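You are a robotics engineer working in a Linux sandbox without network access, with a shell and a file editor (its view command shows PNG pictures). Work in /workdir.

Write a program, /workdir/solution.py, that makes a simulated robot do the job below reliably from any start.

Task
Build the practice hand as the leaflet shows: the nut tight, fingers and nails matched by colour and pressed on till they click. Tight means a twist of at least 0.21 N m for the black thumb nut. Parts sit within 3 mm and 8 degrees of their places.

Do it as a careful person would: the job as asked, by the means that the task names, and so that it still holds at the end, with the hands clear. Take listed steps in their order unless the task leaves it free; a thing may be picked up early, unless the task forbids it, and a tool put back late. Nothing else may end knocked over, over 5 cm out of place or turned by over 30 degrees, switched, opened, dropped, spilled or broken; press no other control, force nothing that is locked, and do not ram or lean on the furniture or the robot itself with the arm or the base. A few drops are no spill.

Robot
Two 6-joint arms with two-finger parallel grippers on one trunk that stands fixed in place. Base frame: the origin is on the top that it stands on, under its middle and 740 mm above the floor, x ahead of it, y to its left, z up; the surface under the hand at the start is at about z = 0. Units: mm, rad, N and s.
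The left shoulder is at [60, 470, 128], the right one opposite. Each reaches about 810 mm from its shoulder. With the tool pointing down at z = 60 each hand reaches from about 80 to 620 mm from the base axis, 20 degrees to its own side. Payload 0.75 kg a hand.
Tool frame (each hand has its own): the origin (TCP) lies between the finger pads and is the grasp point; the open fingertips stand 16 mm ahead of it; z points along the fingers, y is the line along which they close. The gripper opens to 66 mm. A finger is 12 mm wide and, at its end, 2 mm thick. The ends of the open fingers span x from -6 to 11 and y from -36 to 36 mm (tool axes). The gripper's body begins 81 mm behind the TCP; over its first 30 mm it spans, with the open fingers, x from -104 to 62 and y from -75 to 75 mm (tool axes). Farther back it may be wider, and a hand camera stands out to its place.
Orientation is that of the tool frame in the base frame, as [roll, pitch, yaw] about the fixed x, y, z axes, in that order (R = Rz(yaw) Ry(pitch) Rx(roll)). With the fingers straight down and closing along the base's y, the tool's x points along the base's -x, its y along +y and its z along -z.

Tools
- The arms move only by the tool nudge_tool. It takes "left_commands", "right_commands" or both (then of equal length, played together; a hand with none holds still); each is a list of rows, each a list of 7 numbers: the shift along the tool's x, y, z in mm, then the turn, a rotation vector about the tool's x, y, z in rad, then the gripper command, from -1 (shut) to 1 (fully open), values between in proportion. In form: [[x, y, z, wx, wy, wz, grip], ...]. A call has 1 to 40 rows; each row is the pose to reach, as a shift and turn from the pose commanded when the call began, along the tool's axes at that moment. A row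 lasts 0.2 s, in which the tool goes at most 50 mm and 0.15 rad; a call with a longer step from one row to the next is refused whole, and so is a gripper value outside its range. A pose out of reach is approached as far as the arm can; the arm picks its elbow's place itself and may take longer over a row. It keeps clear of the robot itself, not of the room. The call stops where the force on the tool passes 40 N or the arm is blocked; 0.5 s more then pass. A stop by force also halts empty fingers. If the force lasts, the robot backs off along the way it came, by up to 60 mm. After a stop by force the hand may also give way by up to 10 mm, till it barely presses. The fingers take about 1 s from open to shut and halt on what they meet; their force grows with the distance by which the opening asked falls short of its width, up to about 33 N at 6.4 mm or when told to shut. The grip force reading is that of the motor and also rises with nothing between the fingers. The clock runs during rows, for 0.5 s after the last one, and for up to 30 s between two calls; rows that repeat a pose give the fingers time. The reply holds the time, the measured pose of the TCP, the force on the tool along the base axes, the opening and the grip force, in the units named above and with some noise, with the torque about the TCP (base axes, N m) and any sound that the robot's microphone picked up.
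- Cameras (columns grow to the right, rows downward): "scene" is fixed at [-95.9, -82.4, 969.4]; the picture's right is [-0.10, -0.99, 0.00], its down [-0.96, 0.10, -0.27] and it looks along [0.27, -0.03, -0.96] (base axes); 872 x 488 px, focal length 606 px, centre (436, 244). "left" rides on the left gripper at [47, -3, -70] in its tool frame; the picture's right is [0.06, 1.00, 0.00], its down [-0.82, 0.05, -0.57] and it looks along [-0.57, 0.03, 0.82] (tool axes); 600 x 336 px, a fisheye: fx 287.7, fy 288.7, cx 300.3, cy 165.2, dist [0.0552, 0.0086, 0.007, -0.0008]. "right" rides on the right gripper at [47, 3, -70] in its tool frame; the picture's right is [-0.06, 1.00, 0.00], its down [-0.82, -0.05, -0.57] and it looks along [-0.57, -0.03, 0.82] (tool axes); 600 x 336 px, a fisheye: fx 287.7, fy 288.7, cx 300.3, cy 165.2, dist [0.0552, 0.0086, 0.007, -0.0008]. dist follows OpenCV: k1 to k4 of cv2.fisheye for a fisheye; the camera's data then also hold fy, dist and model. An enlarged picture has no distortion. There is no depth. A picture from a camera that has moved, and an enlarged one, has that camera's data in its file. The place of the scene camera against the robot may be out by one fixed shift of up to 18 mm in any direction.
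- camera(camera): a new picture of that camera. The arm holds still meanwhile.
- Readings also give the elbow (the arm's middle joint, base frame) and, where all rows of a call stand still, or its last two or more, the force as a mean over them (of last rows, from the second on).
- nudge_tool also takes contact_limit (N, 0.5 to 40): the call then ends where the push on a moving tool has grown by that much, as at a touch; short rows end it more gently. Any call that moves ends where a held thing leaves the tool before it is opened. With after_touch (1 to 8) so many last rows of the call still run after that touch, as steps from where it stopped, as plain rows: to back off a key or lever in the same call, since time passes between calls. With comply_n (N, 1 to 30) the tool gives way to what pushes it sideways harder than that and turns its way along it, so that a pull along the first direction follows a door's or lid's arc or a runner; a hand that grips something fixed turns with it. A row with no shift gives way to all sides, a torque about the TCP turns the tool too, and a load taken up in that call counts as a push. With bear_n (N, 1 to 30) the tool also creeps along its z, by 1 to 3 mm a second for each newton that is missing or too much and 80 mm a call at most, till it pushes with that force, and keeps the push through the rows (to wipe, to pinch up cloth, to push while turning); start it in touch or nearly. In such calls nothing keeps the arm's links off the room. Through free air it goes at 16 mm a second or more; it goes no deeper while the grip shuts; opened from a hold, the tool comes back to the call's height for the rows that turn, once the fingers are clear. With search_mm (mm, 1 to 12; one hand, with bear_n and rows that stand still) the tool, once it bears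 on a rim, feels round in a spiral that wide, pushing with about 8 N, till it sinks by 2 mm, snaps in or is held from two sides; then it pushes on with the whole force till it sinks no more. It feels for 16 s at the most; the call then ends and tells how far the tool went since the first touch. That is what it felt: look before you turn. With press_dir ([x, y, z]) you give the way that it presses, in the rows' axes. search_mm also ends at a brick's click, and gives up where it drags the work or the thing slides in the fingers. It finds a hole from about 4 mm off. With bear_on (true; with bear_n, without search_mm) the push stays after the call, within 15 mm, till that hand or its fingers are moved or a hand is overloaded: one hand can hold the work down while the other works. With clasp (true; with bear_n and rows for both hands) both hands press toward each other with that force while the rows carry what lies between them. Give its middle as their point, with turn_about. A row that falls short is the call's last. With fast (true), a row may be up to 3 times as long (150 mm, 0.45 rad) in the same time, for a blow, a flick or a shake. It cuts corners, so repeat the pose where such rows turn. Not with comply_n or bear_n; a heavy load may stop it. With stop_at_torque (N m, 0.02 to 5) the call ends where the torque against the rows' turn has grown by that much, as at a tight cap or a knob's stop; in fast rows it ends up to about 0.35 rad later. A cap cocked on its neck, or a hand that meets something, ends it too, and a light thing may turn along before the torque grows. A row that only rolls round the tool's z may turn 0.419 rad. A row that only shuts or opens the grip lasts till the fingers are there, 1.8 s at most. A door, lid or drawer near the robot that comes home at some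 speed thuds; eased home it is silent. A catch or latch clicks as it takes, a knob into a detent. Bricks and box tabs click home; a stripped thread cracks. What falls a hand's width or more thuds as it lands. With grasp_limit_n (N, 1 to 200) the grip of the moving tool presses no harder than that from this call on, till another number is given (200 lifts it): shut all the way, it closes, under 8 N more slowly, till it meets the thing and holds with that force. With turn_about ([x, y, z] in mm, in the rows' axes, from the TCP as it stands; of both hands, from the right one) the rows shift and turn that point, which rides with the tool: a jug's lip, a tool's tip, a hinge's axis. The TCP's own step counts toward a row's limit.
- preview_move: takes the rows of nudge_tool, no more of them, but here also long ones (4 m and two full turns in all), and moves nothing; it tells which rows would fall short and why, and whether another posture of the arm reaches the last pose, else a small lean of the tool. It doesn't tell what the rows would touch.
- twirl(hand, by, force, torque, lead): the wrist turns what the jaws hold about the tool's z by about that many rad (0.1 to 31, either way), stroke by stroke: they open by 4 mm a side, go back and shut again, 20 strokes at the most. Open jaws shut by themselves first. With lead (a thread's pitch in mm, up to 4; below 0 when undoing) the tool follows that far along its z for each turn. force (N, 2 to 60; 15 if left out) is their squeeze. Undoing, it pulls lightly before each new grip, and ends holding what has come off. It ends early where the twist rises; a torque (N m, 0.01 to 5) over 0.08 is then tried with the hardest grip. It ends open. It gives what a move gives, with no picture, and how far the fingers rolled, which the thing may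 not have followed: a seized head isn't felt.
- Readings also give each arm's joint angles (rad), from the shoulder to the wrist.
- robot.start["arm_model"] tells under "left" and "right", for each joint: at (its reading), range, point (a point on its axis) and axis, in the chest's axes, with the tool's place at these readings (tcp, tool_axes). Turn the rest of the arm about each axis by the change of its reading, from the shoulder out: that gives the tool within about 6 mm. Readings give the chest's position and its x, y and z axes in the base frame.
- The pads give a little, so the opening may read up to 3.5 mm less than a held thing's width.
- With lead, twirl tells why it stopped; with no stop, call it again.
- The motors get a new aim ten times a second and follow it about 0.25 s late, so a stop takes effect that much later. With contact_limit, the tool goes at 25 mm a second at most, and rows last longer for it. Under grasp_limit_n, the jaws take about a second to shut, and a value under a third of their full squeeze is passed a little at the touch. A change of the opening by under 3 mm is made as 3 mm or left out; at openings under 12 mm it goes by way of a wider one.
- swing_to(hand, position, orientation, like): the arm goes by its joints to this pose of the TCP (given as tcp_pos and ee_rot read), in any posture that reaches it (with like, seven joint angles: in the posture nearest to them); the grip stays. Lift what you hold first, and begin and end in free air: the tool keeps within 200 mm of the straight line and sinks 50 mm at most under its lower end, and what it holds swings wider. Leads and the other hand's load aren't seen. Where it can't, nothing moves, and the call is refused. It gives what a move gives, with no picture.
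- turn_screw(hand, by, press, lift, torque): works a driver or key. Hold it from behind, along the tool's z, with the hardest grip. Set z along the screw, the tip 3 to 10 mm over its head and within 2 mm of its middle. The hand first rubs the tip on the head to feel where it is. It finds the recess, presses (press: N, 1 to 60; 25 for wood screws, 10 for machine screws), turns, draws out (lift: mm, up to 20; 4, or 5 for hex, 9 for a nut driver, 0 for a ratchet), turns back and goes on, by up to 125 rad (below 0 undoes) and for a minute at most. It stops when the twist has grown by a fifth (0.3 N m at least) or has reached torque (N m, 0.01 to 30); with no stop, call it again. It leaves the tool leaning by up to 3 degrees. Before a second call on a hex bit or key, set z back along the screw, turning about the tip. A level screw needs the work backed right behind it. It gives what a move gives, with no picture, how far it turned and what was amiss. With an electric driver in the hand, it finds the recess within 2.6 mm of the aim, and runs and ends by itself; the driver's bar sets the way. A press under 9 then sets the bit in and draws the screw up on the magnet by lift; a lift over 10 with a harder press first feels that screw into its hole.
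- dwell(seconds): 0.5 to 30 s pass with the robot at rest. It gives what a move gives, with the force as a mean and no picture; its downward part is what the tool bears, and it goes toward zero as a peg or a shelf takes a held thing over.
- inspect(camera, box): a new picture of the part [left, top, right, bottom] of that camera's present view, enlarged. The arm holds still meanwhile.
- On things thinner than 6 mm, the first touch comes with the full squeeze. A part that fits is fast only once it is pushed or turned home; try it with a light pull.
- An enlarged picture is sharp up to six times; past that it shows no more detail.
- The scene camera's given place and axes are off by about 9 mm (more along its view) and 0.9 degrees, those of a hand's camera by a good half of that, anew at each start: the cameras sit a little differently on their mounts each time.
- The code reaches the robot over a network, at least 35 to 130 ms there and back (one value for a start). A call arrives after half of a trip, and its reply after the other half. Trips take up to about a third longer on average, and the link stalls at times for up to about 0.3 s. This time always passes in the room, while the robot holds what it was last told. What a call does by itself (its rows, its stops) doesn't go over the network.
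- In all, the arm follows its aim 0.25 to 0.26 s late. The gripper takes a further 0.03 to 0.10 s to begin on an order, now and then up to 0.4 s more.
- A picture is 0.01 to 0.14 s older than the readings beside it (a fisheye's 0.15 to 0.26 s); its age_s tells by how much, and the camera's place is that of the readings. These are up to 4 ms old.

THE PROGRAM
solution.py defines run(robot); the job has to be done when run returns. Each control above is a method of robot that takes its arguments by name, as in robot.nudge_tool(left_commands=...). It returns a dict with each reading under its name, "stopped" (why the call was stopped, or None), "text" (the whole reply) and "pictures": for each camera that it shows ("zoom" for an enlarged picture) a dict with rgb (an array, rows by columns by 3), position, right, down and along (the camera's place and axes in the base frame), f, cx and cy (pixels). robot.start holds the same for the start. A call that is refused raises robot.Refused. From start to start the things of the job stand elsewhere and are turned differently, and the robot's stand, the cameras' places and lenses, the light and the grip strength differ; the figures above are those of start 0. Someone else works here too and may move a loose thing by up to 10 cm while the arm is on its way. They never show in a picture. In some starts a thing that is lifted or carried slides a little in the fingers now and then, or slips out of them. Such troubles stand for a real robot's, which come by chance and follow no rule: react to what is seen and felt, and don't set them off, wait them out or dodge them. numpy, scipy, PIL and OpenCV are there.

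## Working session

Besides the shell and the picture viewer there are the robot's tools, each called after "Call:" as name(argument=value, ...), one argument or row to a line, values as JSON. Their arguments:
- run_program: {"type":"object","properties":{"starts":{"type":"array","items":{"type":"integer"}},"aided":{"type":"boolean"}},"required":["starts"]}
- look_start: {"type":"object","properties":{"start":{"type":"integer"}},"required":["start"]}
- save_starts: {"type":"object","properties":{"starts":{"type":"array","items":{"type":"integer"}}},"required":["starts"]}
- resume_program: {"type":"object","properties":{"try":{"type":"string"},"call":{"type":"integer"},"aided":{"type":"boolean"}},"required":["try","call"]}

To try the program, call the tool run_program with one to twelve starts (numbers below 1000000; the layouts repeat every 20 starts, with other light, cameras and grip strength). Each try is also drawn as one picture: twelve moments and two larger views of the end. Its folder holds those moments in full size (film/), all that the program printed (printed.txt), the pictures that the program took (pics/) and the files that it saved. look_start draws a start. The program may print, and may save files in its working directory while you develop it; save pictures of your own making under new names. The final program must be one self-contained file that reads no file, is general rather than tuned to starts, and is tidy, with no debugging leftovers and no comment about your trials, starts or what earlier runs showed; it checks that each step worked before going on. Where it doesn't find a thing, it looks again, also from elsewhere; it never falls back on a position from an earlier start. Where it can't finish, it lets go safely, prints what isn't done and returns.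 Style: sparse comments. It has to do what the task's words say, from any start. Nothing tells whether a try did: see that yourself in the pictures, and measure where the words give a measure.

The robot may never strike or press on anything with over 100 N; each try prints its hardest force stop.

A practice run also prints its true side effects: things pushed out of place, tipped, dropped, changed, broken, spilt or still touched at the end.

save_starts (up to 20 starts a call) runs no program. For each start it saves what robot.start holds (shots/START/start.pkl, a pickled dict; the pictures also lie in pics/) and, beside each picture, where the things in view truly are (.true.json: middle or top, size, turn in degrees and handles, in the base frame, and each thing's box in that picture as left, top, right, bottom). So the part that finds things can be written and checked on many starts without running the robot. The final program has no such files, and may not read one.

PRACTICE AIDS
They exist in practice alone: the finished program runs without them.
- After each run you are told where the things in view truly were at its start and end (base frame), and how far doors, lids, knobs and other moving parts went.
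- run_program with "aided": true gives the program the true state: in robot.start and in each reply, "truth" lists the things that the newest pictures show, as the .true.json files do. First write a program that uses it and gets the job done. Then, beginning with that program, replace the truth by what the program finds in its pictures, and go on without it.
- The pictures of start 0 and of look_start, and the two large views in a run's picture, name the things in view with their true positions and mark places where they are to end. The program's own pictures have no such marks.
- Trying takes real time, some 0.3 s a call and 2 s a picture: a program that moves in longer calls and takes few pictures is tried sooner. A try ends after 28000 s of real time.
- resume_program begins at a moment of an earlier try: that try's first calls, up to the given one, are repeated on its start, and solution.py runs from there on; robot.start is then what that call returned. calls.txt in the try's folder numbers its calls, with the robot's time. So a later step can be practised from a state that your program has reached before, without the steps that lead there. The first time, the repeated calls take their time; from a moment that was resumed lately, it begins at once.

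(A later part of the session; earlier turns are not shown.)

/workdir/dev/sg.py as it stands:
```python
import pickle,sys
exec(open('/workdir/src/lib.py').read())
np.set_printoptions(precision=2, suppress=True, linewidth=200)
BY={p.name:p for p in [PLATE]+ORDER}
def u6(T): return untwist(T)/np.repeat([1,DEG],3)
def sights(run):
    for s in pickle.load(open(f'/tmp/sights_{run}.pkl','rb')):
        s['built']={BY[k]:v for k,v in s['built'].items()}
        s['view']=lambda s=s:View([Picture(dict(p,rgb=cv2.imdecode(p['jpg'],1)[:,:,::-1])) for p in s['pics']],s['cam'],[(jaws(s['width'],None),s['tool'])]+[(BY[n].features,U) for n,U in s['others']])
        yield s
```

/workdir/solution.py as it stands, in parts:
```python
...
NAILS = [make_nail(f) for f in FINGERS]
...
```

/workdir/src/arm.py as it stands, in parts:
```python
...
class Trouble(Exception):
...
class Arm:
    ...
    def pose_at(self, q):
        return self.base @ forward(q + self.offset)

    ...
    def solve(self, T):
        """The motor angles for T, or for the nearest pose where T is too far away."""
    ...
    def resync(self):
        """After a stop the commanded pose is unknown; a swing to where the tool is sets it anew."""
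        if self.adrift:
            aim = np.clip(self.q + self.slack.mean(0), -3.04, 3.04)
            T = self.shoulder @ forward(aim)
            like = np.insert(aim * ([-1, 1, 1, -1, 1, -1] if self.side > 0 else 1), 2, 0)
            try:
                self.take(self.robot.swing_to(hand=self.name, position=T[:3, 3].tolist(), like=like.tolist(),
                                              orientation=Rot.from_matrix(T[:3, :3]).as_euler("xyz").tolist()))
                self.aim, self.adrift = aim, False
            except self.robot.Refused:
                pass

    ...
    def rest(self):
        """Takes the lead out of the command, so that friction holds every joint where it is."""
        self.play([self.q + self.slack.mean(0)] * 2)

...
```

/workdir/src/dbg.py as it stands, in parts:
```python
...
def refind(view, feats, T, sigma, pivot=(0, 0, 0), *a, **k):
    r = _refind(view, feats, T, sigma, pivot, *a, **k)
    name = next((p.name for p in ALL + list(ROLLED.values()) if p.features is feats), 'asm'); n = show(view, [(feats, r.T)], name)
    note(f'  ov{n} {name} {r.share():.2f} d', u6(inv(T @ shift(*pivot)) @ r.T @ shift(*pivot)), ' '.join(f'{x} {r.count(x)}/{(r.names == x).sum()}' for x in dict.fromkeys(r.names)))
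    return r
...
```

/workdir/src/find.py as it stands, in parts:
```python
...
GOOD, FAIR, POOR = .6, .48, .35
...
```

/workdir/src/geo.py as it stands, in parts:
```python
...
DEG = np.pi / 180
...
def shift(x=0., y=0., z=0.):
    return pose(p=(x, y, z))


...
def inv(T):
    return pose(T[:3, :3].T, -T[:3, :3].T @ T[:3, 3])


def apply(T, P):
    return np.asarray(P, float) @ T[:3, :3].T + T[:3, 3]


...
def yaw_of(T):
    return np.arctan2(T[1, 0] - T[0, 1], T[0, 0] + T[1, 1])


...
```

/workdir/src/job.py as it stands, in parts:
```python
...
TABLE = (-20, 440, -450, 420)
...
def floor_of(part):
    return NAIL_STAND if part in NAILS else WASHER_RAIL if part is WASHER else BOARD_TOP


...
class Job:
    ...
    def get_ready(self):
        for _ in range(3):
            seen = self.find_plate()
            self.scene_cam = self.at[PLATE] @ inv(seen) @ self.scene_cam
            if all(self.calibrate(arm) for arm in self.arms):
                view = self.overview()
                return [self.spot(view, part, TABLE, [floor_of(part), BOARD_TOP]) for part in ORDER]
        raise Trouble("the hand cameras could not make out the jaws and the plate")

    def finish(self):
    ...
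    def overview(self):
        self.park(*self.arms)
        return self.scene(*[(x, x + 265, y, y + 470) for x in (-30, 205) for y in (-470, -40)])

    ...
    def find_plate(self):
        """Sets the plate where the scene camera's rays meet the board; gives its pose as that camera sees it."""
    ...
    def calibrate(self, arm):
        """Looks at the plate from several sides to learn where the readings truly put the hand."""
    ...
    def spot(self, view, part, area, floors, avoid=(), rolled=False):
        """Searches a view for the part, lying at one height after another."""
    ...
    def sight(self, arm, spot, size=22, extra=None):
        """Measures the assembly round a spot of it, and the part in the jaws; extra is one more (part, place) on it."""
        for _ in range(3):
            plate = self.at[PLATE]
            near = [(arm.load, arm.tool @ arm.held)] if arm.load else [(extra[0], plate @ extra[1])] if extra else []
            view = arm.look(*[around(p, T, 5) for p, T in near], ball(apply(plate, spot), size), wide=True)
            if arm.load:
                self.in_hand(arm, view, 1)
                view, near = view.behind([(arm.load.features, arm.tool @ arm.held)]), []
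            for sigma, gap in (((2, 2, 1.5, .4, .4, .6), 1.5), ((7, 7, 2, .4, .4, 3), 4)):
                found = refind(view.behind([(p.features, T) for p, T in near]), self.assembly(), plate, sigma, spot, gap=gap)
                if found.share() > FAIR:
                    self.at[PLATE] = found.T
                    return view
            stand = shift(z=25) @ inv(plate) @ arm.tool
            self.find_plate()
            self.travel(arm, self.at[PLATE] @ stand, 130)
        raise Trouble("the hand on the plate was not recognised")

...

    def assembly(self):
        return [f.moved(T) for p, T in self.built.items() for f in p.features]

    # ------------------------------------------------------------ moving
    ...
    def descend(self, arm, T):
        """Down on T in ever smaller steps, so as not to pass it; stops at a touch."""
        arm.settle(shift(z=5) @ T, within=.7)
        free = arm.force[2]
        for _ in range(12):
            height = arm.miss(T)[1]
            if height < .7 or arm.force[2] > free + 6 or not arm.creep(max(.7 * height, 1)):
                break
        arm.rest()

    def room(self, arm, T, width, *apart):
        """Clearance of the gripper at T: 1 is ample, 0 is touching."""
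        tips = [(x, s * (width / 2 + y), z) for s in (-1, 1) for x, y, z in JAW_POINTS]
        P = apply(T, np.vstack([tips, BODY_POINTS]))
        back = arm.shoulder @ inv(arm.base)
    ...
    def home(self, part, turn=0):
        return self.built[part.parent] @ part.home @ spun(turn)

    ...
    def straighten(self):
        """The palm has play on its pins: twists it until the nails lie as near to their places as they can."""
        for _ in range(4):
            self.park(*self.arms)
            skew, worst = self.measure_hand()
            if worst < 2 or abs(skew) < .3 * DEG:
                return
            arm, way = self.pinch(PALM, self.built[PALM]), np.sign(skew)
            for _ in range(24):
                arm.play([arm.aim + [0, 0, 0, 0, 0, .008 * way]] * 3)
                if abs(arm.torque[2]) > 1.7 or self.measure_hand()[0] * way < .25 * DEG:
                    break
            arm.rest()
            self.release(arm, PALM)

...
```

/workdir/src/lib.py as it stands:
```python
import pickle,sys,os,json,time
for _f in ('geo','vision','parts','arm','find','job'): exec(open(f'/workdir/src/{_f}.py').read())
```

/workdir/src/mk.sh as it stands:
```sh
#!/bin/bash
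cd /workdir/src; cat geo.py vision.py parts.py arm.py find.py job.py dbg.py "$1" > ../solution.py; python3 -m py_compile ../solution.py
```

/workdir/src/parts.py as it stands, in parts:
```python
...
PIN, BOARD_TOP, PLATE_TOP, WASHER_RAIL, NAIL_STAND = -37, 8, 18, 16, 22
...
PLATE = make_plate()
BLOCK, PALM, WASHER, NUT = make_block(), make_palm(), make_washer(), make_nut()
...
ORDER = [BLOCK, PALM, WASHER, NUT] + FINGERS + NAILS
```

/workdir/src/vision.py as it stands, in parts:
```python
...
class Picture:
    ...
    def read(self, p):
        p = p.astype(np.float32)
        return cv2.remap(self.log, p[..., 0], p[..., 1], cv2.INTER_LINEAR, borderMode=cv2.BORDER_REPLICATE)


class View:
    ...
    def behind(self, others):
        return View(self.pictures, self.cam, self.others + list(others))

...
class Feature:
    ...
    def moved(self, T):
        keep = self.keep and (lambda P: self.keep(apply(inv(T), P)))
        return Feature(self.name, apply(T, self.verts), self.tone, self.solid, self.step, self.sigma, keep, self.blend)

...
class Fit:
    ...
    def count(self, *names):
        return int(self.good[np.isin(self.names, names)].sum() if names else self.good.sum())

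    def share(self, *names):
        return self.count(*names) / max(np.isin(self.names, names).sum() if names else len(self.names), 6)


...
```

View /workdir/v/a.png

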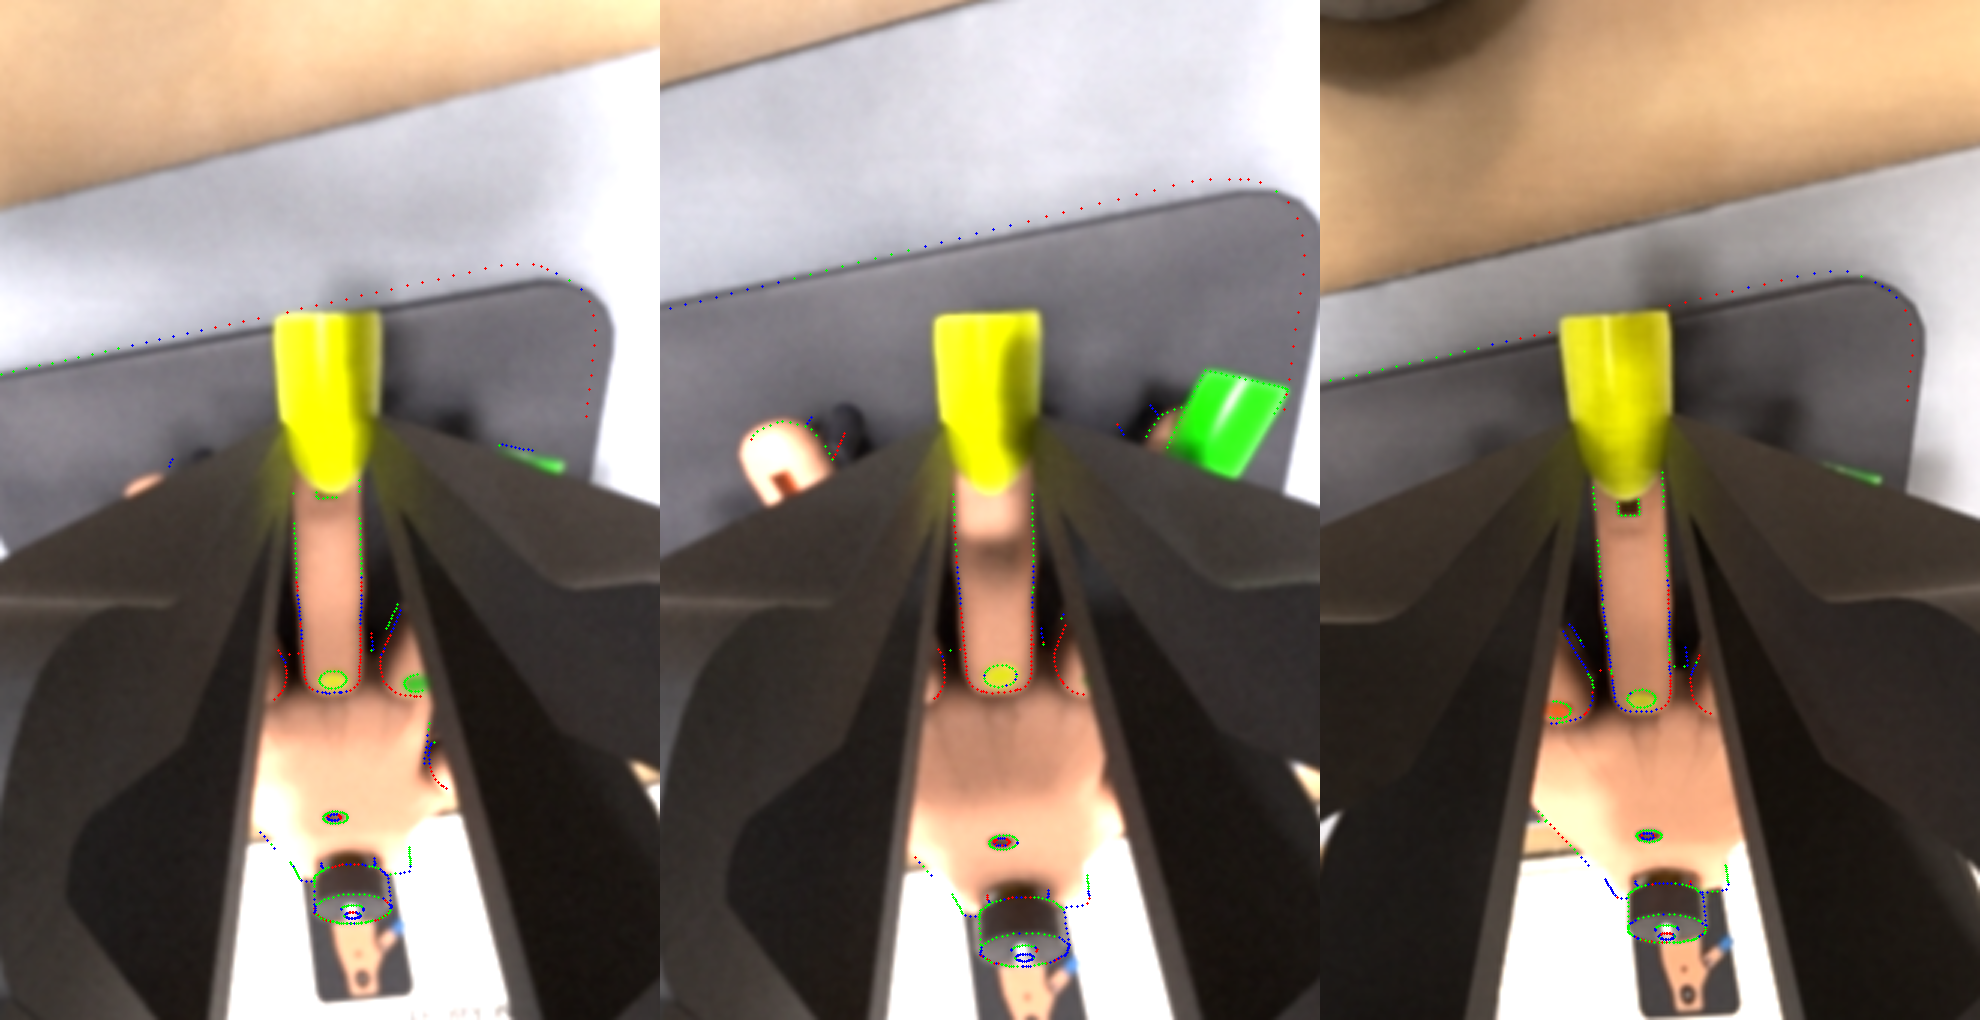

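```bash
cat /tmp/a.txt; cat > /tmp/t2.py <<'E'
exec(open('/workdir/dev/sg.py').read())
MARKS=('dot','slot','peg','hole')
for run in sys.argv[1:]:
  R=[]
  for s in sights(run):
    if not s['screwed']: continue
    v=s['view'](); hand=[f.moved(U) for p,U in s['built'].items() if p is not PLATE for f in p.features]
    h=refind(v,hand,s['T'],(2,2,1.5,.4,.4,.6),s['spot'])
    line=f"{s['i']} {s['part']} {bool(s['load'])} all {s['share']:.2f} hand {h.share():.2f} marks {h.share(*MARKS):.2f} n {h.count(*MARKS)}"
    if s['load']:
        p=BY[s['load']]; home=s['built'][p.parent]@p.home; U=s['others'][0][1]
        a,b=(u6(inv(T@home)@U) for T in (s['res'],h.T))
        if a[2]<4: line+=f'   seated all {a} hand {b}'; R.append((a,b))
    if 'seated' in line or h.share(*MARKS)<.8 or h.share()<.6: print(line,flush=True)
  print(run,'rms',np.sqrt(np.square(R).mean(0)))
E
cd /tmp; (python3 t2.py 057_start39 057_start33 > o1.txt 2>&1 &); python3 t2.py 057_start30 057_start22 > o2.txt 2>&1; sleep 5; cat o1.txt o2.txt
```

```text
Once more: the hand on the plate was not recognised.
057_start39 end
057_start39 62
057_start33 73
371 blue finger True all 0.70 hand 0.80 marks 0.99 n 66   seated all [-0.14 -0.36  1.52 -0.18  0.43 -0.29] hand [-0.19 -0.57  2.05 -0.49  0.58 -0.27]
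434 green finger True all 0.71 hand 0.86 marks 0.93 n 123   seated all [-0.2  -0.05  0.72 -0.06 -0.22 -1.47] hand [-0.21 -0.08  0.76  0.04 -0.35 -1.47]
446 green finger False all 0.57 hand 0.74 marks 0.71 n 101
499 yellow finger True all 0.77 hand 0.86 marks 0.93 n 115   seated all [-0.67 -0.24  1.58  0.24  0.13 -0.02] hand [-0.65 -0.23  1.56  0.12  0.08  0.01]
561 orange finger True all 0.71 hand 0.80 marks 0.86 n 67   seated all [ 0.31  0.35  1.18  0.43 -0.28 -0.09] hand [ 0.29  0.36  1.32 -0.28 -0.26 -0.23]
622 pink finger True all 0.74 hand 0.83 marks 0.94 n 83   seated all [ 0.05  0.43  2.37  0.23 -0.42 -0.35] hand [ 0.08  0.39  2.22  0.18 -0.21 -0.42]
706 blue nail True all 0.54 hand 0.69 marks 0.86 n 102   seated all [-0.49 -0.39  0.93 -0.04 -0.99 -0.69] hand [-0.4  -0.32  1.09 -0.15 -1.07 -0.66]
743 green nail True all 0.53 hand 0.65 marks 0.80 n 83
752 green nail True all 0.53 hand 0.64 marks 0.76 n 74   seated all [-0.08 -0.23  2.84 -0.26 -2.03 -0.6 ] hand [-0.07 -0.27  2.81 -0.13 -2.01 -0.6 ]
801 yellow nail True all 0.40 hand 0.46 marks 0.84 n 83
809 yellow nail True all 0.38 hand 0.42 marks 0.73 n 70
822 yellow nail True all 0.41 hand 0.52 marks 0.73 n 57
830 yellow nail True all 0.37 hand 0.54 marks 0.65 n 66
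838 yellow nail True all 0.58 hand 0.69 marks 0.76 n 90
848 yellow nail True all 0.40 hand 0.49 marks 0.65 n 51   seated all [ 0.63  0.6   0.22  0.25 -2.01 -0.58] hand [ 0.73  0.5   0.43  0.24 -2.08 -0.62]
856 yellow nail True all 0.35 hand 0.41 marks 0.49 n 47
864 yellow nail True all 0.45 hand 0.54 marks 0.63 n 73
057_start39 rms [[0.39 0.36 1.63 0.24 1.1  0.67]
 [0.4  0.37 1.7  0.24 1.12 0.68]]
404 blue finger True all 0.79 hand 0.78 marks 0.98 n 96   seated all [-0.44  0.21  2.39  0.07  0.17 -0.06] hand [-0.32  0.21  2.61 -0.07  0.05  0.01]
469 green finger True all 0.88 hand 0.89 marks 0.98 n 129   seated all [-0.15  0.28  1.   -0.13 -0.23 -0.13] hand [-0.18  0.25  0.99  0.01 -0.58 -0.18]
532 yellow finger True all 0.83 hand 0.83 marks 0.89 n 115   seated all [-0.48  0.35  2.96 -0.01  0.42  0.26] hand [-0.49  0.36  2.75 -0.04  0.57  0.2 ]
592 orange finger True all 0.85 hand 0.84 marks 0.92 n 94   seated all [ 0.39  0.41  0.81 -0.17 -0.22 -0.22] hand [ 0.39  0.4   0.7  -0.18 -0.18 -0.27]
655 pink finger True all 0.80 hand 0.85 marks 0.94 n 76   seated all [ 0.08  0.26  0.96 -0.68 -0.46  0.07] hand [ 0.46 -0.09  0.29 -0.61 -0.57 -0.35]
667 pink finger False all 0.69 hand 0.63 marks 0.74 n 87
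707 blue nail True all 0.72 hand 0.72 marks 0.75 n 79
721 blue nail True all 0.75 hand 0.75 marks 0.93 n 121   seated all [-0.38  0.08  3.2  -0.1  -2.33 -0.01] hand [-0.4   0.22  2.87 -0.03 -2.08  0.06]
733 blue nail False all 0.73 hand 0.70 marks 0.80 n 134
746 blue nail False all 0.71 hand 0.68 marks 0.76 n 132
771 green nail True all 0.52 hand 0.50 marks 0.77 n 67
775 green nail True all 0.59 hand 0.55 marks 0.70 n 65
785 green nail True all 0.60 hand 0.56 marks 0.69 n 61   seated all [ 0.02  0.03  1.06 -0.33 -2.57  0.05] hand [-0.15  0.04  0.78 -0.45 -2.46  0.07]
816 yellow nail True all 0.54 hand 0.55 marks 0.76 n 70
820 yellow nail True all 0.58 hand 0.59 marks 0.68 n 55
828 yellow nail True all 0.57 hand 0.57 marks 0.71 n 60   seated all [-0.83  0.18  0.95  0.16 -2.86  0.12] hand [-0.97  0.36  0.53  0.3  -2.72  0.22]
834 yellow nail False all 0.64 hand 0.64 marks 0.76 n 94
858 orange nail True all 0.61 hand 0.61 marks 0.73 n 67
862 orange nail True all 0.62 hand 0.64 marks 0.79 n 63
870 orange nail True all 0.62 hand 0.61 marks 0.71 n 57   seated all [-0.61  0.17  2.72  0.13 -1.8   0.35] hand [-0.29  0.18  2.93  0.17 -1.84  0.33]
876 orange nail False all 0.66 hand 0.65 marks 0.66 n 67
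893 orange nail False all 0.67 hand 0.69 marks 0.67 n 82
915 pink nail True all 0.66 hand 0.70 marks 0.76 n 60
919 pink nail True all 0.66 hand 0.71 marks 0.79 n 62
927 pink nail True all 0.64 hand 0.70 marks 0.78 n 61   seated all [-0.23 -0.07  1.98 -0.45 -2.04  0.25] hand [-0.03 -0.06  2.41  0.07 -2.23  0.18]
939 pink nail False all 0.66 hand 0.62 marks 0.66 n 42
950 pink nail False all 0.65 hand 0.60 marks 0.72 n 52
057_start33 rms [[0.43 0.24 2.02 0.3  1.68 0.19]
 [0.44 0.25 1.99 0.27 1.65 0.21]]
384 blue finger True all 0.74 hand 0.84 marks 0.96 n 66   seated all [-0.36  0.35  1.6   0.18  0.19 -0.18] hand [-0.33  0.17  1.94 -0.06 -0.07 -0.32]
445 green finger True all 0.80 hand 0.79 marks 0.75 n 118
464 green finger True all 0.75 hand 0.82 marks 0.82 n 108   seated all [-0.25 -0.04  0.66  0.58 -0.22 -0.46] hand [-0.27  0.01  0.63  0.46 -0.25 -0.49]
527 yellow finger True all 0.79 hand 0.86 marks 0.88 n 103   seated all [-0.62 -0.23  1.89 -0.26 -0.08 -0.22] hand [-0.62 -0.15  1.65 -0.45  0.04 -0.3 ]
595 orange finger True all 0.80 hand 0.83 marks 0.88 n 67   seated all [ 0.21  0.28  0.76 -0.42  0.22  0.07] hand [ 0.32  0.3   0.52 -0.8  -0.04 -0.01]
660 pink finger True all 0.86 hand 0.87 marks 0.86 n 73   seated all [-0.25  0.85  1.24 -0.18 -0.71 -0.07] hand [-0.16  0.9   1.25 -0.52 -1.01 -0.04]
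734 blue nail True all 0.65 hand 0.70 marks 0.90 n 94   seated all [-1.    0.01  1.09 -0.17 -2.03 -0.21] hand [-0.8  -0.17  1.53 -0.25 -2.25 -0.3 ]
747 blue nail False all 0.68 hand 0.72 marks 0.78 n 127
792 green nail True all 0.58 hand 0.65 marks 0.79 n 77
796 green nail True all 0.57 hand 0.65 marks 0.80 n 79
805 green nail True all 0.55 hand 0.66 marks 0.81 n 78   seated all [-0.21  0.24  3.28 -0.18 -2.36 -0.56] hand [-0.16  0.09  3.48 -0.2  -2.42 -0.59]
854 yellow nail True all 0.48 hand 0.53 marks 0.84 n 89
860 yellow nail True all 0.53 hand 0.61 marks 0.78 n 69
870 yellow nail True all 0.53 hand 0.59 marks 0.76 n 64   seated all [-0.37  0.06  2.4   0.48 -2.61 -0.77] hand [-0.43  0.02  2.21  0.33 -2.55 -0.77]
876 yellow nail False all 0.61 hand 0.66 marks 0.77 n 95
915 orange nail True all 0.59 hand 0.60 marks 0.73 n 72
920 orange nail True all 0.59 hand 0.65 marks 0.78 n 61
932 orange nail True all 0.61 hand 0.63 marks 0.79 n 62   seated all [-0.58  0.76  0.67 -0.25 -1.74 -0.44] hand [-0.89  0.17 -0.07 -0.3  -1.51 -0.7 ]
938 orange nail False all 0.62 hand 0.69 marks 0.67 n 68
963 pink nail True all 0.63 hand 0.66 marks 0.64 n 56
969 pink nail True all 0.70 hand 0.72 marks 0.78 n 61
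995 pink nail True all 0.71 hand 0.72 marks 0.76 n 59   seated all [-0.58 -0.02  1.64 -0.18 -2.45 -0.15] hand [-0.49 -0.03  1.9   0.08 -2.56 -0.25]
1007 pink nail False all 0.66 hand 0.74 marks 0.78 n 43
1017 pink nail False all 0.68 hand 0.72 marks 0.72 n 58
057_start30 rms [[0.5  0.4  1.72 0.32 1.62 0.38]
 [0.51 0.32 1.78 0.4  1.65 0.45]]
363 blue finger True all 0.80 hand 0.78 marks 0.97 n 94   seated all [-0.49  0.16  2.29  0.13  0.78 -0.19] hand [-0.41  0.17  2.38  0.09  0.65 -0.14]
444 green finger True all 0.92 hand 0.90 marks 0.98 n 130   seated all [-0.07  0.35  1.51 -0.11 -0.04  0.04] hand [-0.1   0.29  1.52  0.11 -0.41 -0.01]
506 yellow finger True all 0.86 hand 0.85 marks 0.89 n 115   seated all [-0.74 -0.1   1.84 -0.34  0.36  0.12] hand [-0.73 -0.1   1.82 -0.3   0.36  0.1 ]
566 orange finger True all 0.80 hand 0.81 marks 0.91 n 77   seated all [-0.14  0.01  0.88 -0.32 -0.08 -0.41] hand [-0.07  0.03  0.55 -0.57 -0.26 -0.57]
630 pink finger True all 0.87 hand 0.85 marks 0.96 n 82   seated all [-0.33  0.05  0.63  0.2   0.05 -0.2 ] hand [-0.08 -0.14  0.3   0.17 -0.19 -0.41]
636 pink finger False all 0.75 hand 0.78 marks 0.72 n 71
642 pink finger False all 0.68 hand 0.68 marks 0.78 n 100
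697 blue nail True all 0.72 hand 0.77 marks 0.95 n 123   seated all [-0.92 -0.43  1.53 -0.09 -2.59 -0.37] hand [-0.33  0.3   0.66  0.09 -1.9   0.06]
727 green nail True all 0.58 hand 0.58 marks 0.84 n 88
745 green nail True all 0.61 hand 0.63 marks 0.77 n 73   seated all [ 0.34  0.13  2.98 -0.03 -1.88 -0.25] hand [ 0.19  0.14  2.88 -0.14 -1.86 -0.27]
792 yellow nail True all 0.53 hand 0.57 marks 0.74 n 71
797 yellow nail True all 0.62 hand 0.65 marks 0.73 n 63
809 yellow nail True all 0.62 hand 0.64 marks 0.73 n 63   seated all [-0.56  0.09  1.71  0.1  -0.3  -0.36] hand [-1.07  0.07  1.44 -0.1  -0.26 -0.34]
815 yellow nail False all 0.66 hand 0.67 marks 0.72 n 83
855 orange nail True all 0.64 hand 0.68 marks 0.75 n 66
870 orange nail True all 0.67 hand 0.72 marks 0.78 n 61   seated all [-0.37 -0.02  2.34 -0.35 -1.22 -0.36] hand [ 0.17 -0.02  2.81 -0.54 -1.32 -0.36]
916 pink nail True all 0.68 hand 0.72 marks 0.73 n 60
931 pink nail True all 0.74 hand 0.79 marks 0.79 n 62   seated all [-0.66 -0.02  1.66 -0.29 -0.62 -0.14] hand [-0.56 -0.03  1.59 -0.44 -0.57 -0.15]
943 pink nail False all 0.70 hand 0.68 marks 0.79 n 52
956 pink nail False all 0.71 hand 0.71 marks 0.76 n 59
057_start22 rms [[0.53 0.19 1.86 0.23 1.14 0.27]
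 [0.48 0.16 1.81 0.32 1.   0.3 ]]
```

```bash
cd /workdir/src; python3 - <<'E'
s=open('job.py').read()
old=s[s.index("            for sigma, gap in (((2, 2, 1.5, .4, .4, .6), 1.5)"):s.index("            stand = shift(z=25) @ inv(plate) @ arm.tool")]
new='''            past, feats = view.behind([(p.features, T) for p, T in near]), self.assembly(hand_only=NUT not in self.todo)
            found = refind(past, feats, plate, (2, 2, 1.5, .4, .4, .6), spot)
            if found.share() < .55:
                farther = refind(past, feats, plate, (7, 7, 2, .4, .4, 3), spot, gap=4)
                found = farther if farther.share() > found.share() + .03 else found
            if found.share() > FAIR or found.share() > POOR and found.share("dot", "slot", "peg", "hole") > .7:
                self.at[PLATE] = found.T
                return view
'''
s=s.replace(old,new)
s=s.replace('''    def assembly(self):
        return [f.moved(T) for p, T in self.built.items() for f in p.features]
''','''    def assembly(self, hand_only=False):
        """The palm can swivel a little on the plate, so fingers and nails are placed by the hand only."""
        return [f.moved(T) for p, T in self.built.items() if p is not PLATE or not hand_only for f in p.features]
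''')
s=s.replace('''            arm.rest()
            self.sight(arm, home[:3, 3])
            x, y, z = (inv(self.at[PLATE] @ home) @ arm.tool @ arm.held)[:3, 3]
            if arm.clicked or z < rise''','''            arm.rest()
            if arm.clicked:
                return True
            self.sight(arm, home[:3, 3])
            x, y, z = (inv(self.at[PLATE] @ home) @ arm.tool @ arm.held)[:3, 3]
            if arm.clicked or z < rise''')
s=s.replace('''        for _ in range(3):
            seen = self.find_plate()
            self.scene_cam = self.at[PLATE] @ inv(seen) @ self.scene_cam
            if all(self.calibrate(arm) for arm in self.arms):
                view = self.overview()
                return [self.spot(view, part, TABLE, [floor_of(part), BOARD_TOP]) for part in ORDER]
        raise Trouble("the hand cameras could not make out the jaws and the plate")
''','''        for _ in range(4):
            try:
                seen = self.find_plate()
                self.scene_cam = self.at[PLATE] @ inv(seen) @ self.scene_cam
                if all(self.calibrate(arm) for arm in self.arms):
                    view = self.overview()
                    return [self.spot(view, part, TABLE, [floor_of(part), BOARD_TOP]) for part in ORDER]
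            except Trouble as trouble:
                print(f"Once more: {trouble}.")
        raise Trouble("the cameras could not make out the jaws and the plate")
''')
open('job.py','w').write(s)
s=open('arm.py').read()
s=s.replace('''        """After a stop the commanded pose is unknown; a swing to where the tool is sets it anew."""
        if self.adrift:
            aim = np.clip(self.q + self.slack.mean(0), -3.04, 3.04)
''','''        """After a stop the commanded pose is unknown; a swing to where the tool is, elbow bent, sets it anew."""
        if self.adrift:
            aim = self.solve(self.pose_at(self.q + self.slack.mean(0)))
''')
open('arm.py','w').write(s)
E
diff job.py job_v7.py; diff arm.py arm_v7.py; cd /workdir/runs; python3 - <<'E'
import pickle,glob
for f in sorted(glob.glob('05[017]_*/log.pkl')):
    L=pickle.load(open(f,'rb')); s=L[0][2]
    el=lambda a:min(o[a+'_joint angles'][3] for n,k,o in L[2:] if isinstance(o,dict) and a+'_joint angles' in o)
    print(f[:11],s['left_joint angles'],s['right_joint angles'],s['right_tcp_pos'],'min elbow',el('left'),el('right'))
E
```

```text
75,84c75,81
<         for _ in range(4):
<             try:
<                 seen = self.find_plate()
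<                 self.scene_cam = self.at[PLATE] @ inv(seen) @ self.scene_cam
<                 if all(self.calibrate(arm) for arm in self.arms):
<                     view = self.overview()
<                     return [self.spot(view, part, TABLE, [floor_of(part), BOARD_TOP]) for part in ORDER]
<             except Trouble as trouble:
<                 print(f"Once more: {trouble}.")
<         raise Trouble("the cameras could not make out the jaws and the plate")
---
>         for _ in range(3):
>             seen = self.find_plate()
>             self.scene_cam = self.at[PLATE] @ inv(seen) @ self.scene_cam
>             if all(self.calibrate(arm) for arm in self.arms):
>                 view = self.overview()
>                 return [self.spot(view, part, TABLE, [floor_of(part), BOARD_TOP]) for part in ORDER]
>         raise Trouble("the hand cameras could not make out the jaws and the plate")
208,215c205,209
<             past, feats = view.behind([(p.features, T) for p, T in near]), self.assembly(hand_only=NUT not in self.todo)
<             found = refind(past, feats, plate, (2, 2, 1.5, .4, .4, .6), spot)
<             if found.share() < .55:
<                 farther = refind(past, feats, plate, (7, 7, 2, .4, .4, 3), spot, gap=4)
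<                 found = farther if farther.share() > found.share() + .03 else found
<             if found.share() > FAIR or found.share() > POOR and found.share("dot", "slot", "peg", "hole") > .7:
<                 self.at[PLATE] = found.T
<                 return view
---
>             for sigma, gap in (((2, 2, 1.5, .4, .4, .6), 1.5), ((7, 7, 2, .4, .4, 3), 4)):
>                 found = refind(view.behind([(p.features, T) for p, T in near]), self.assembly(), plate, sigma, spot, gap=gap)
>                 if found.share() > FAIR:
>                     self.at[PLATE] = found.T
>                     return view
243,245c237,238
<     def assembly(self, hand_only=False):
<         """The palm can swivel a little on the plate, so fingers and nails are placed by the hand only."""
<         return [f.moved(T) for p, T in self.built.items() if p is not PLATE or not hand_only for f in p.features]
---
>     def assembly(self):
>         return [f.moved(T) for p, T in self.built.items() for f in p.features]
498,499d490
<             if arm.clicked:
<                 return True
133c133
<         """After a stop the commanded pose is unknown; a swing to where the tool is, elbow bent, sets it anew."""
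---
>         """After a stop the commanded pose is unknown; a swing to where the tool is sets it anew."""
135c135
<             aim = self.solve(self.pose_at(self.q + self.slack.mean(0)))
---
>             aim = np.clip(self.q + self.slack.mean(0), -3.04, 3.04)
050_start0/ [1.115, 0.752, 0.0, 0.435, 0.002, 1.97, 1.114] [0.29, -0.304, 0.0, 1.574, 0.0, 1.88, 0.29] [301.7, -397.8, 321.2] min elbow 0.925 0.653
050_start1/ [1.112, 0.705, 0.0, 0.525, 0.0, 1.929, 1.11] [0.339, -0.19, 0.0, 1.689, -0.002, 1.653, 0.339] [341.9, -370.8, 256.1] min elbow 0.904 1.133
050_start10 [1.115, 0.731, 0.0, 0.475, 0.002, 1.951, 1.114] [0.67, -0.037, 0.0, 1.634, -0.002, 1.553, 0.668] [331.8, -254.6, 222.6] min elbow 1.25 0.447
050_start16 [0.002, -0.068, 0.0, 1.73, -0.002, 1.491, -0.003] [0.281, -0.398, 0.0, 1.676, -0.002, 1.871, 0.279] [275.8, -407.9, 314.9] min elbow 0.852 0.408
050_start18 [1.119, 0.826, 0.0, 0.293, 0.002, 2.037, 1.119] [0.005, -0.227, 0.0, 1.618, -0.002, 1.758, 0.005] [344.7, -468.6, 287.5] min elbow 0.771 0.738
050_start2/ [0.002, -0.07, 0.0, 1.73, 0.0, 1.491, 0.0] [0.405, -0.255, 0.0, 1.541, 0.002, 1.861, 0.403] [307.0, -363.6, 317.6] min elbow 0.953 0.03
050_start3/ [0.002, -0.068, 0.0, 1.73, -0.002, 1.491, 0.003] [0.084, -0.314, 0.0, 1.6, 0.0, 1.861, 0.082] [310.4, -449.1, 316.1] min elbow 0.97 1.073
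050_start4/ [-0.002, -0.068, 0.0, 1.73, 0.0, 1.491, -0.003] [0.187, -0.333, 0.0, 1.632, -0.002, 1.85, 0.185] [301.6, -424.2, 311.7] min elbow 0.826 0.745
050_start5/ [0.002, -0.068, 0.0, 1.73, 0.0, 1.491, -0.002] [0.363, -0.173, 0.0, 1.492, -0.002, 1.833, 0.36] [336.5, -365.1, 308.9] min elbow 0.415 1.3
050_start6/ [-0.002, -0.044, 0.0, 1.393, 0.002, 1.805, -0.003] [0.239, -0.07, 0.0, 1.405, 0.0, 1.817, 0.237] [378.7, -392.2, 301.5] min elbow 0.424 0.422
050_start7/ [0.003, -0.052, 0.0, 1.442, -0.002, 1.763, -0.002] [0.284, -0.11, 0.0, 1.491, 0.002, 1.772, 0.283] [366.1, -379.5, 289.7] min elbow 0.799 0.363
050_start8/ [0.002, -0.068, 0.0, 1.731, -0.002, 1.491, 0.002] [0.614, -0.286, 0.0, 1.461, 0.0, 1.974, 0.611] [262.3, -326.9, 348.7] min elbow 0.702 0.442
051_start1/ [1.112, 0.705, 0.0, 0.525, 0.0, 1.929, 1.11] [0.339, -0.19, 0.0, 1.689, -0.002, 1.653, 0.339] [341.9, -370.8, 256.1] min elbow 0.803 0.417
051_start11 [0.002, -0.045, 0.0, 1.398, -0.002, 1.798, 0.002] [0.473, -0.318, 0.0, 1.66, 0.0, 1.806, 0.471] [285.9, -354.3, 299.8] min elbow 0.709 0.871
051_start12 [0.002, -0.051, 0.0, 1.433, -0.002, 1.77, 0.002] [0.229, -0.367, 0.0, 1.728, -0.002, 1.787, 0.225] [294.3, -415.7, 292.2] min elbow 0.569 0.56
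051_start13 [0.002, -0.066, 0.0, 1.73, -0.002, 1.491, -0.003] [0.396, -0.41, 0.0, 1.716, 0.0, 1.843, 0.393] [265.7, -384.2, 306.0] min elbow 0.733 0.511
051_start14 [0.002, -0.047, 0.0, 1.414, -0.002, 1.785, 0.002] [-0.12, -0.26, 0.0, 1.621, 0.0, 1.789, -0.119] [330.2, -502.6, 296.1] min elbow 0.742 0.909
051_start15 [0.002, -0.066, 0.0, 1.564, -0.002, 1.655, 0.002] [0.157, -0.18, 0.0, 1.674, -0.002, 1.658, 0.155] [358.5, -423.0, 257.2] min elbow 0.96 0.553
051_start2/ [0.002, -0.07, 0.0, 1.73, 0.0, 1.491, 0.0] [0.405, -0.255, 0.0, 1.541, 0.002, 1.861, 0.403] [307.0, -363.6, 317.6] min elbow 0.935 0.827
051_start3/ [0.002, -0.068, 0.0, 1.73, -0.002, 1.491, 0.003] [0.084, -0.314, 0.0, 1.6, 0.0, 1.861, 0.082] [310.4, -449.1, 316.1] min elbow 0.424 0.731
051_start5/ [0.002, -0.068, 0.0, 1.73, 0.0, 1.491, -0.002] [0.363, -0.173, 0.0, 1.492, -0.002, 1.833, 0.36] [336.5, -365.1, 308.9] min elbow 0.892 0.686
051_start6/ [-0.002, -0.044, 0.0, 1.393, 0.002, 1.805, -0.003] [0.239, -0.07, 0.0, 1.405, 0.0, 1.817, 0.237] [378.7, -392.2, 301.5] min elbow 0.871 0.775
051_start7/ [0.003, -0.052, 0.0, 1.442, -0.002, 1.763, -0.002] [0.284, -0.11, 0.0, 1.491, 0.002, 1.772, 0.283] [366.1, -379.5, 289.7] min elbow 0.897 0.848
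051_start8/ [0.002, -0.068, 0.0, 1.731, -0.002, 1.491, 0.002] [0.614, -0.286, 0.0, 1.461, 0.0, 1.974, 0.611] [262.3, -326.9, 348.7] min elbow 0.698 0.504
057_start20 [0.002, -0.049, 0.0, 1.419, -0.002, 1.782, 0.003] [0.005, -0.209, 0.0, 1.576, 0.0, 1.784, 0.002] [348.3, -468.3, 295.2] min elbow 0.955 0.773
057_start22 [0.002, -0.068, 0.0, 1.73, -0.002, 1.492, 0.002] [0.3, -0.197, 0.0, 1.41, 0.0, 1.936, 0.297] [326.9, -387.1, 339.1] min elbow 0.888 0.831
057_start24 [-0.002, -0.068, 0.0, 1.73, 0.0, 1.491, -0.005] [0.346, -0.269, 0.0, 1.445, 0.002, 1.972, 0.342] [298.5, -384.1, 348.4] min elbow 0.724 0.84
057_start25 [0.002, -0.068, 0.0, 1.73, -0.002, 1.492, -0.002] [0.62, -0.237, 0.0, 1.405, 0.002, 1.981, 0.616] [273.3, -317.7, 351.4] min elbow 0.862 0.759
057_start29 [1.122, 0.932, 0.0, 0.176, 0.0, 2.093, 1.119] [0.185, -0.138, 0.0, 1.63, -0.002, 1.66, 0.182] [369.7, -412.3, 257.3] min elbow 0.035 1.628
057_start30 [1.103, 0.621, 0.0, 0.675, 0.002, 1.861, 1.101] [0.656, -0.072, 0.0, 1.396, 0.0, 1.826, 0.654] [319.7, -270.1, 304.4] min elbow 1.159 0.475
057_start33 [0.002, -0.059, 0.0, 1.499, -0.002, 1.714, -0.003] [0.152, -0.426, 0.0, 1.829, -0.002, 1.744, 0.15] [282.8, -436.0, 276.0] min elbow 0.745 0.817
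057_start35 [1.103, 0.625, 0.0, 0.67, 0.0, 1.862, 1.101] [0.065, -0.208, 0.0, 1.536, -0.002, 1.822, 0.068] [345.6, -451.9, 306.2] min elbow 0.948 0.503
057_start36 [0.002, -0.068, 0.0, 1.73, -0.002, 1.491, -0.003] [0.627, -0.223, 0.0, 1.478, 0.0, 1.894, 0.625] [283.3, -308.5, 327.2] min elbow 0.972 0.754
057_start37 [-0.002, -0.066, 0.0, 1.566, 0.0, 1.653, -0.003] [0.03, -0.185, 0.0, 1.676, 0.0, 1.658, 0.024] [361.4, -460.8, 258.1] min elbow 0.817 0.747
057_start39 [1.11, 0.693, 0.0, 0.539, 0.0, 1.923, 1.108] [0.679, 0.023, 0.0, 1.393, -0.002, 1.738, 0.677] [340.7, -243.8, 273.3] min elbow 0.984 0.609
057_start56 [0.002, -0.068, 0.0, 1.73, -0.003, 1.491, -0.003] [0.176, -0.311, 0.0, 1.646, -0.002, 1.815, 0.176] [311.1, -425.4, 302.5] min elbow 0.763 0.745
```

```bash
cd /workdir/src; ./mk.sh t_none.py; for f in job arm find vision parts geo; do cp $f.py ${f}_v8.py; done; cat > /tmp/t3.py <<'E'
exec(open('/workdir/dev/sg.py').read())
for s in sights('057_start39'):
    if s['i']<738: continue
    v=s['view'](); feats=[f.moved(U) for p,U in s['built'].items() if p is not PLATE for f in p.features]
    found = refind(v, feats, s['T'], (2, 2, 1.5, .4, .4, .6), s['spot']); w=False
    if found.share() < .55:
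        farther = refind(v, feats, s['T'], (7, 7, 2, .4, .4, 3), s['spot'], gap=4); w=farther.share() > found.share() + .03
        found = farther if w else found
    print(s['i'],w,round(found.share(),2),round(found.share("dot", "slot", "peg", "hole"),2),found.share() > FAIR or found.share() > POOR and found.share("dot", "slot", "peg", "hole") > .7, apply(found.T,s['spot']), round(yaw_of(found.T)/DEG,2))
E
python3 /tmp/t3.py
```

```text
738 False 0.6 0.81 True [205.24  31.96  55.06] 2.66
743 False 0.65 0.8 True [205.21  32.02  54.79] 2.59
752 False 0.63 0.75 True [205.44  31.99  55.02] 2.56
758 False 0.69 0.87 True [198.87  34.29  59.62] 2.62
764 False 0.76 0.97 True [205.44  32.5   54.68] 2.44
775 False 0.73 0.89 True [198.54  35.26  57.56] 2.39
801 False 0.46 0.84 True [186.97  -5.1   54.93] 2.55
809 False 0.44 0.63 False [188.1   -5.42  53.29] 1.81
817 False 0.6 0.81 True [187.96  -5.31  53.32] 2.47
822 False 0.51 0.72 True [188.27  -4.92  54.17] 2.62
830 False 0.55 0.68 True [187.6   -5.44  53.95] 2.1
838 False 0.69 0.75 True [187.22  -5.3   53.19] 2.34
848 False 0.49 0.65 True [188.49  -4.82  53.66] 2.64
856 False 0.4 0.48 False [187.25  -6.5   53.4 ] 2.04
864 False 0.54 0.63 True [187.12  -6.26  53.57] 2.63
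```

```bash
cd /workdir/src; python3 - <<'E'
s=open('job.py').read()
s=s.replace('''        for _ in range(3):
            plate = self.at[PLATE]
            near = [(arm.load''','''        size += 28 * (arm.load in NAILS)
        for _ in range(3):
            plate = self.at[PLATE]
            near = [(arm.load''')
open('job.py','w').write(s)
E
./mk.sh t_none.py; cp job.py job_v8.py; grep -n "size += 28" ../solution.py
```

```text
1214:        size += 28 * (arm.load in NAILS)
```

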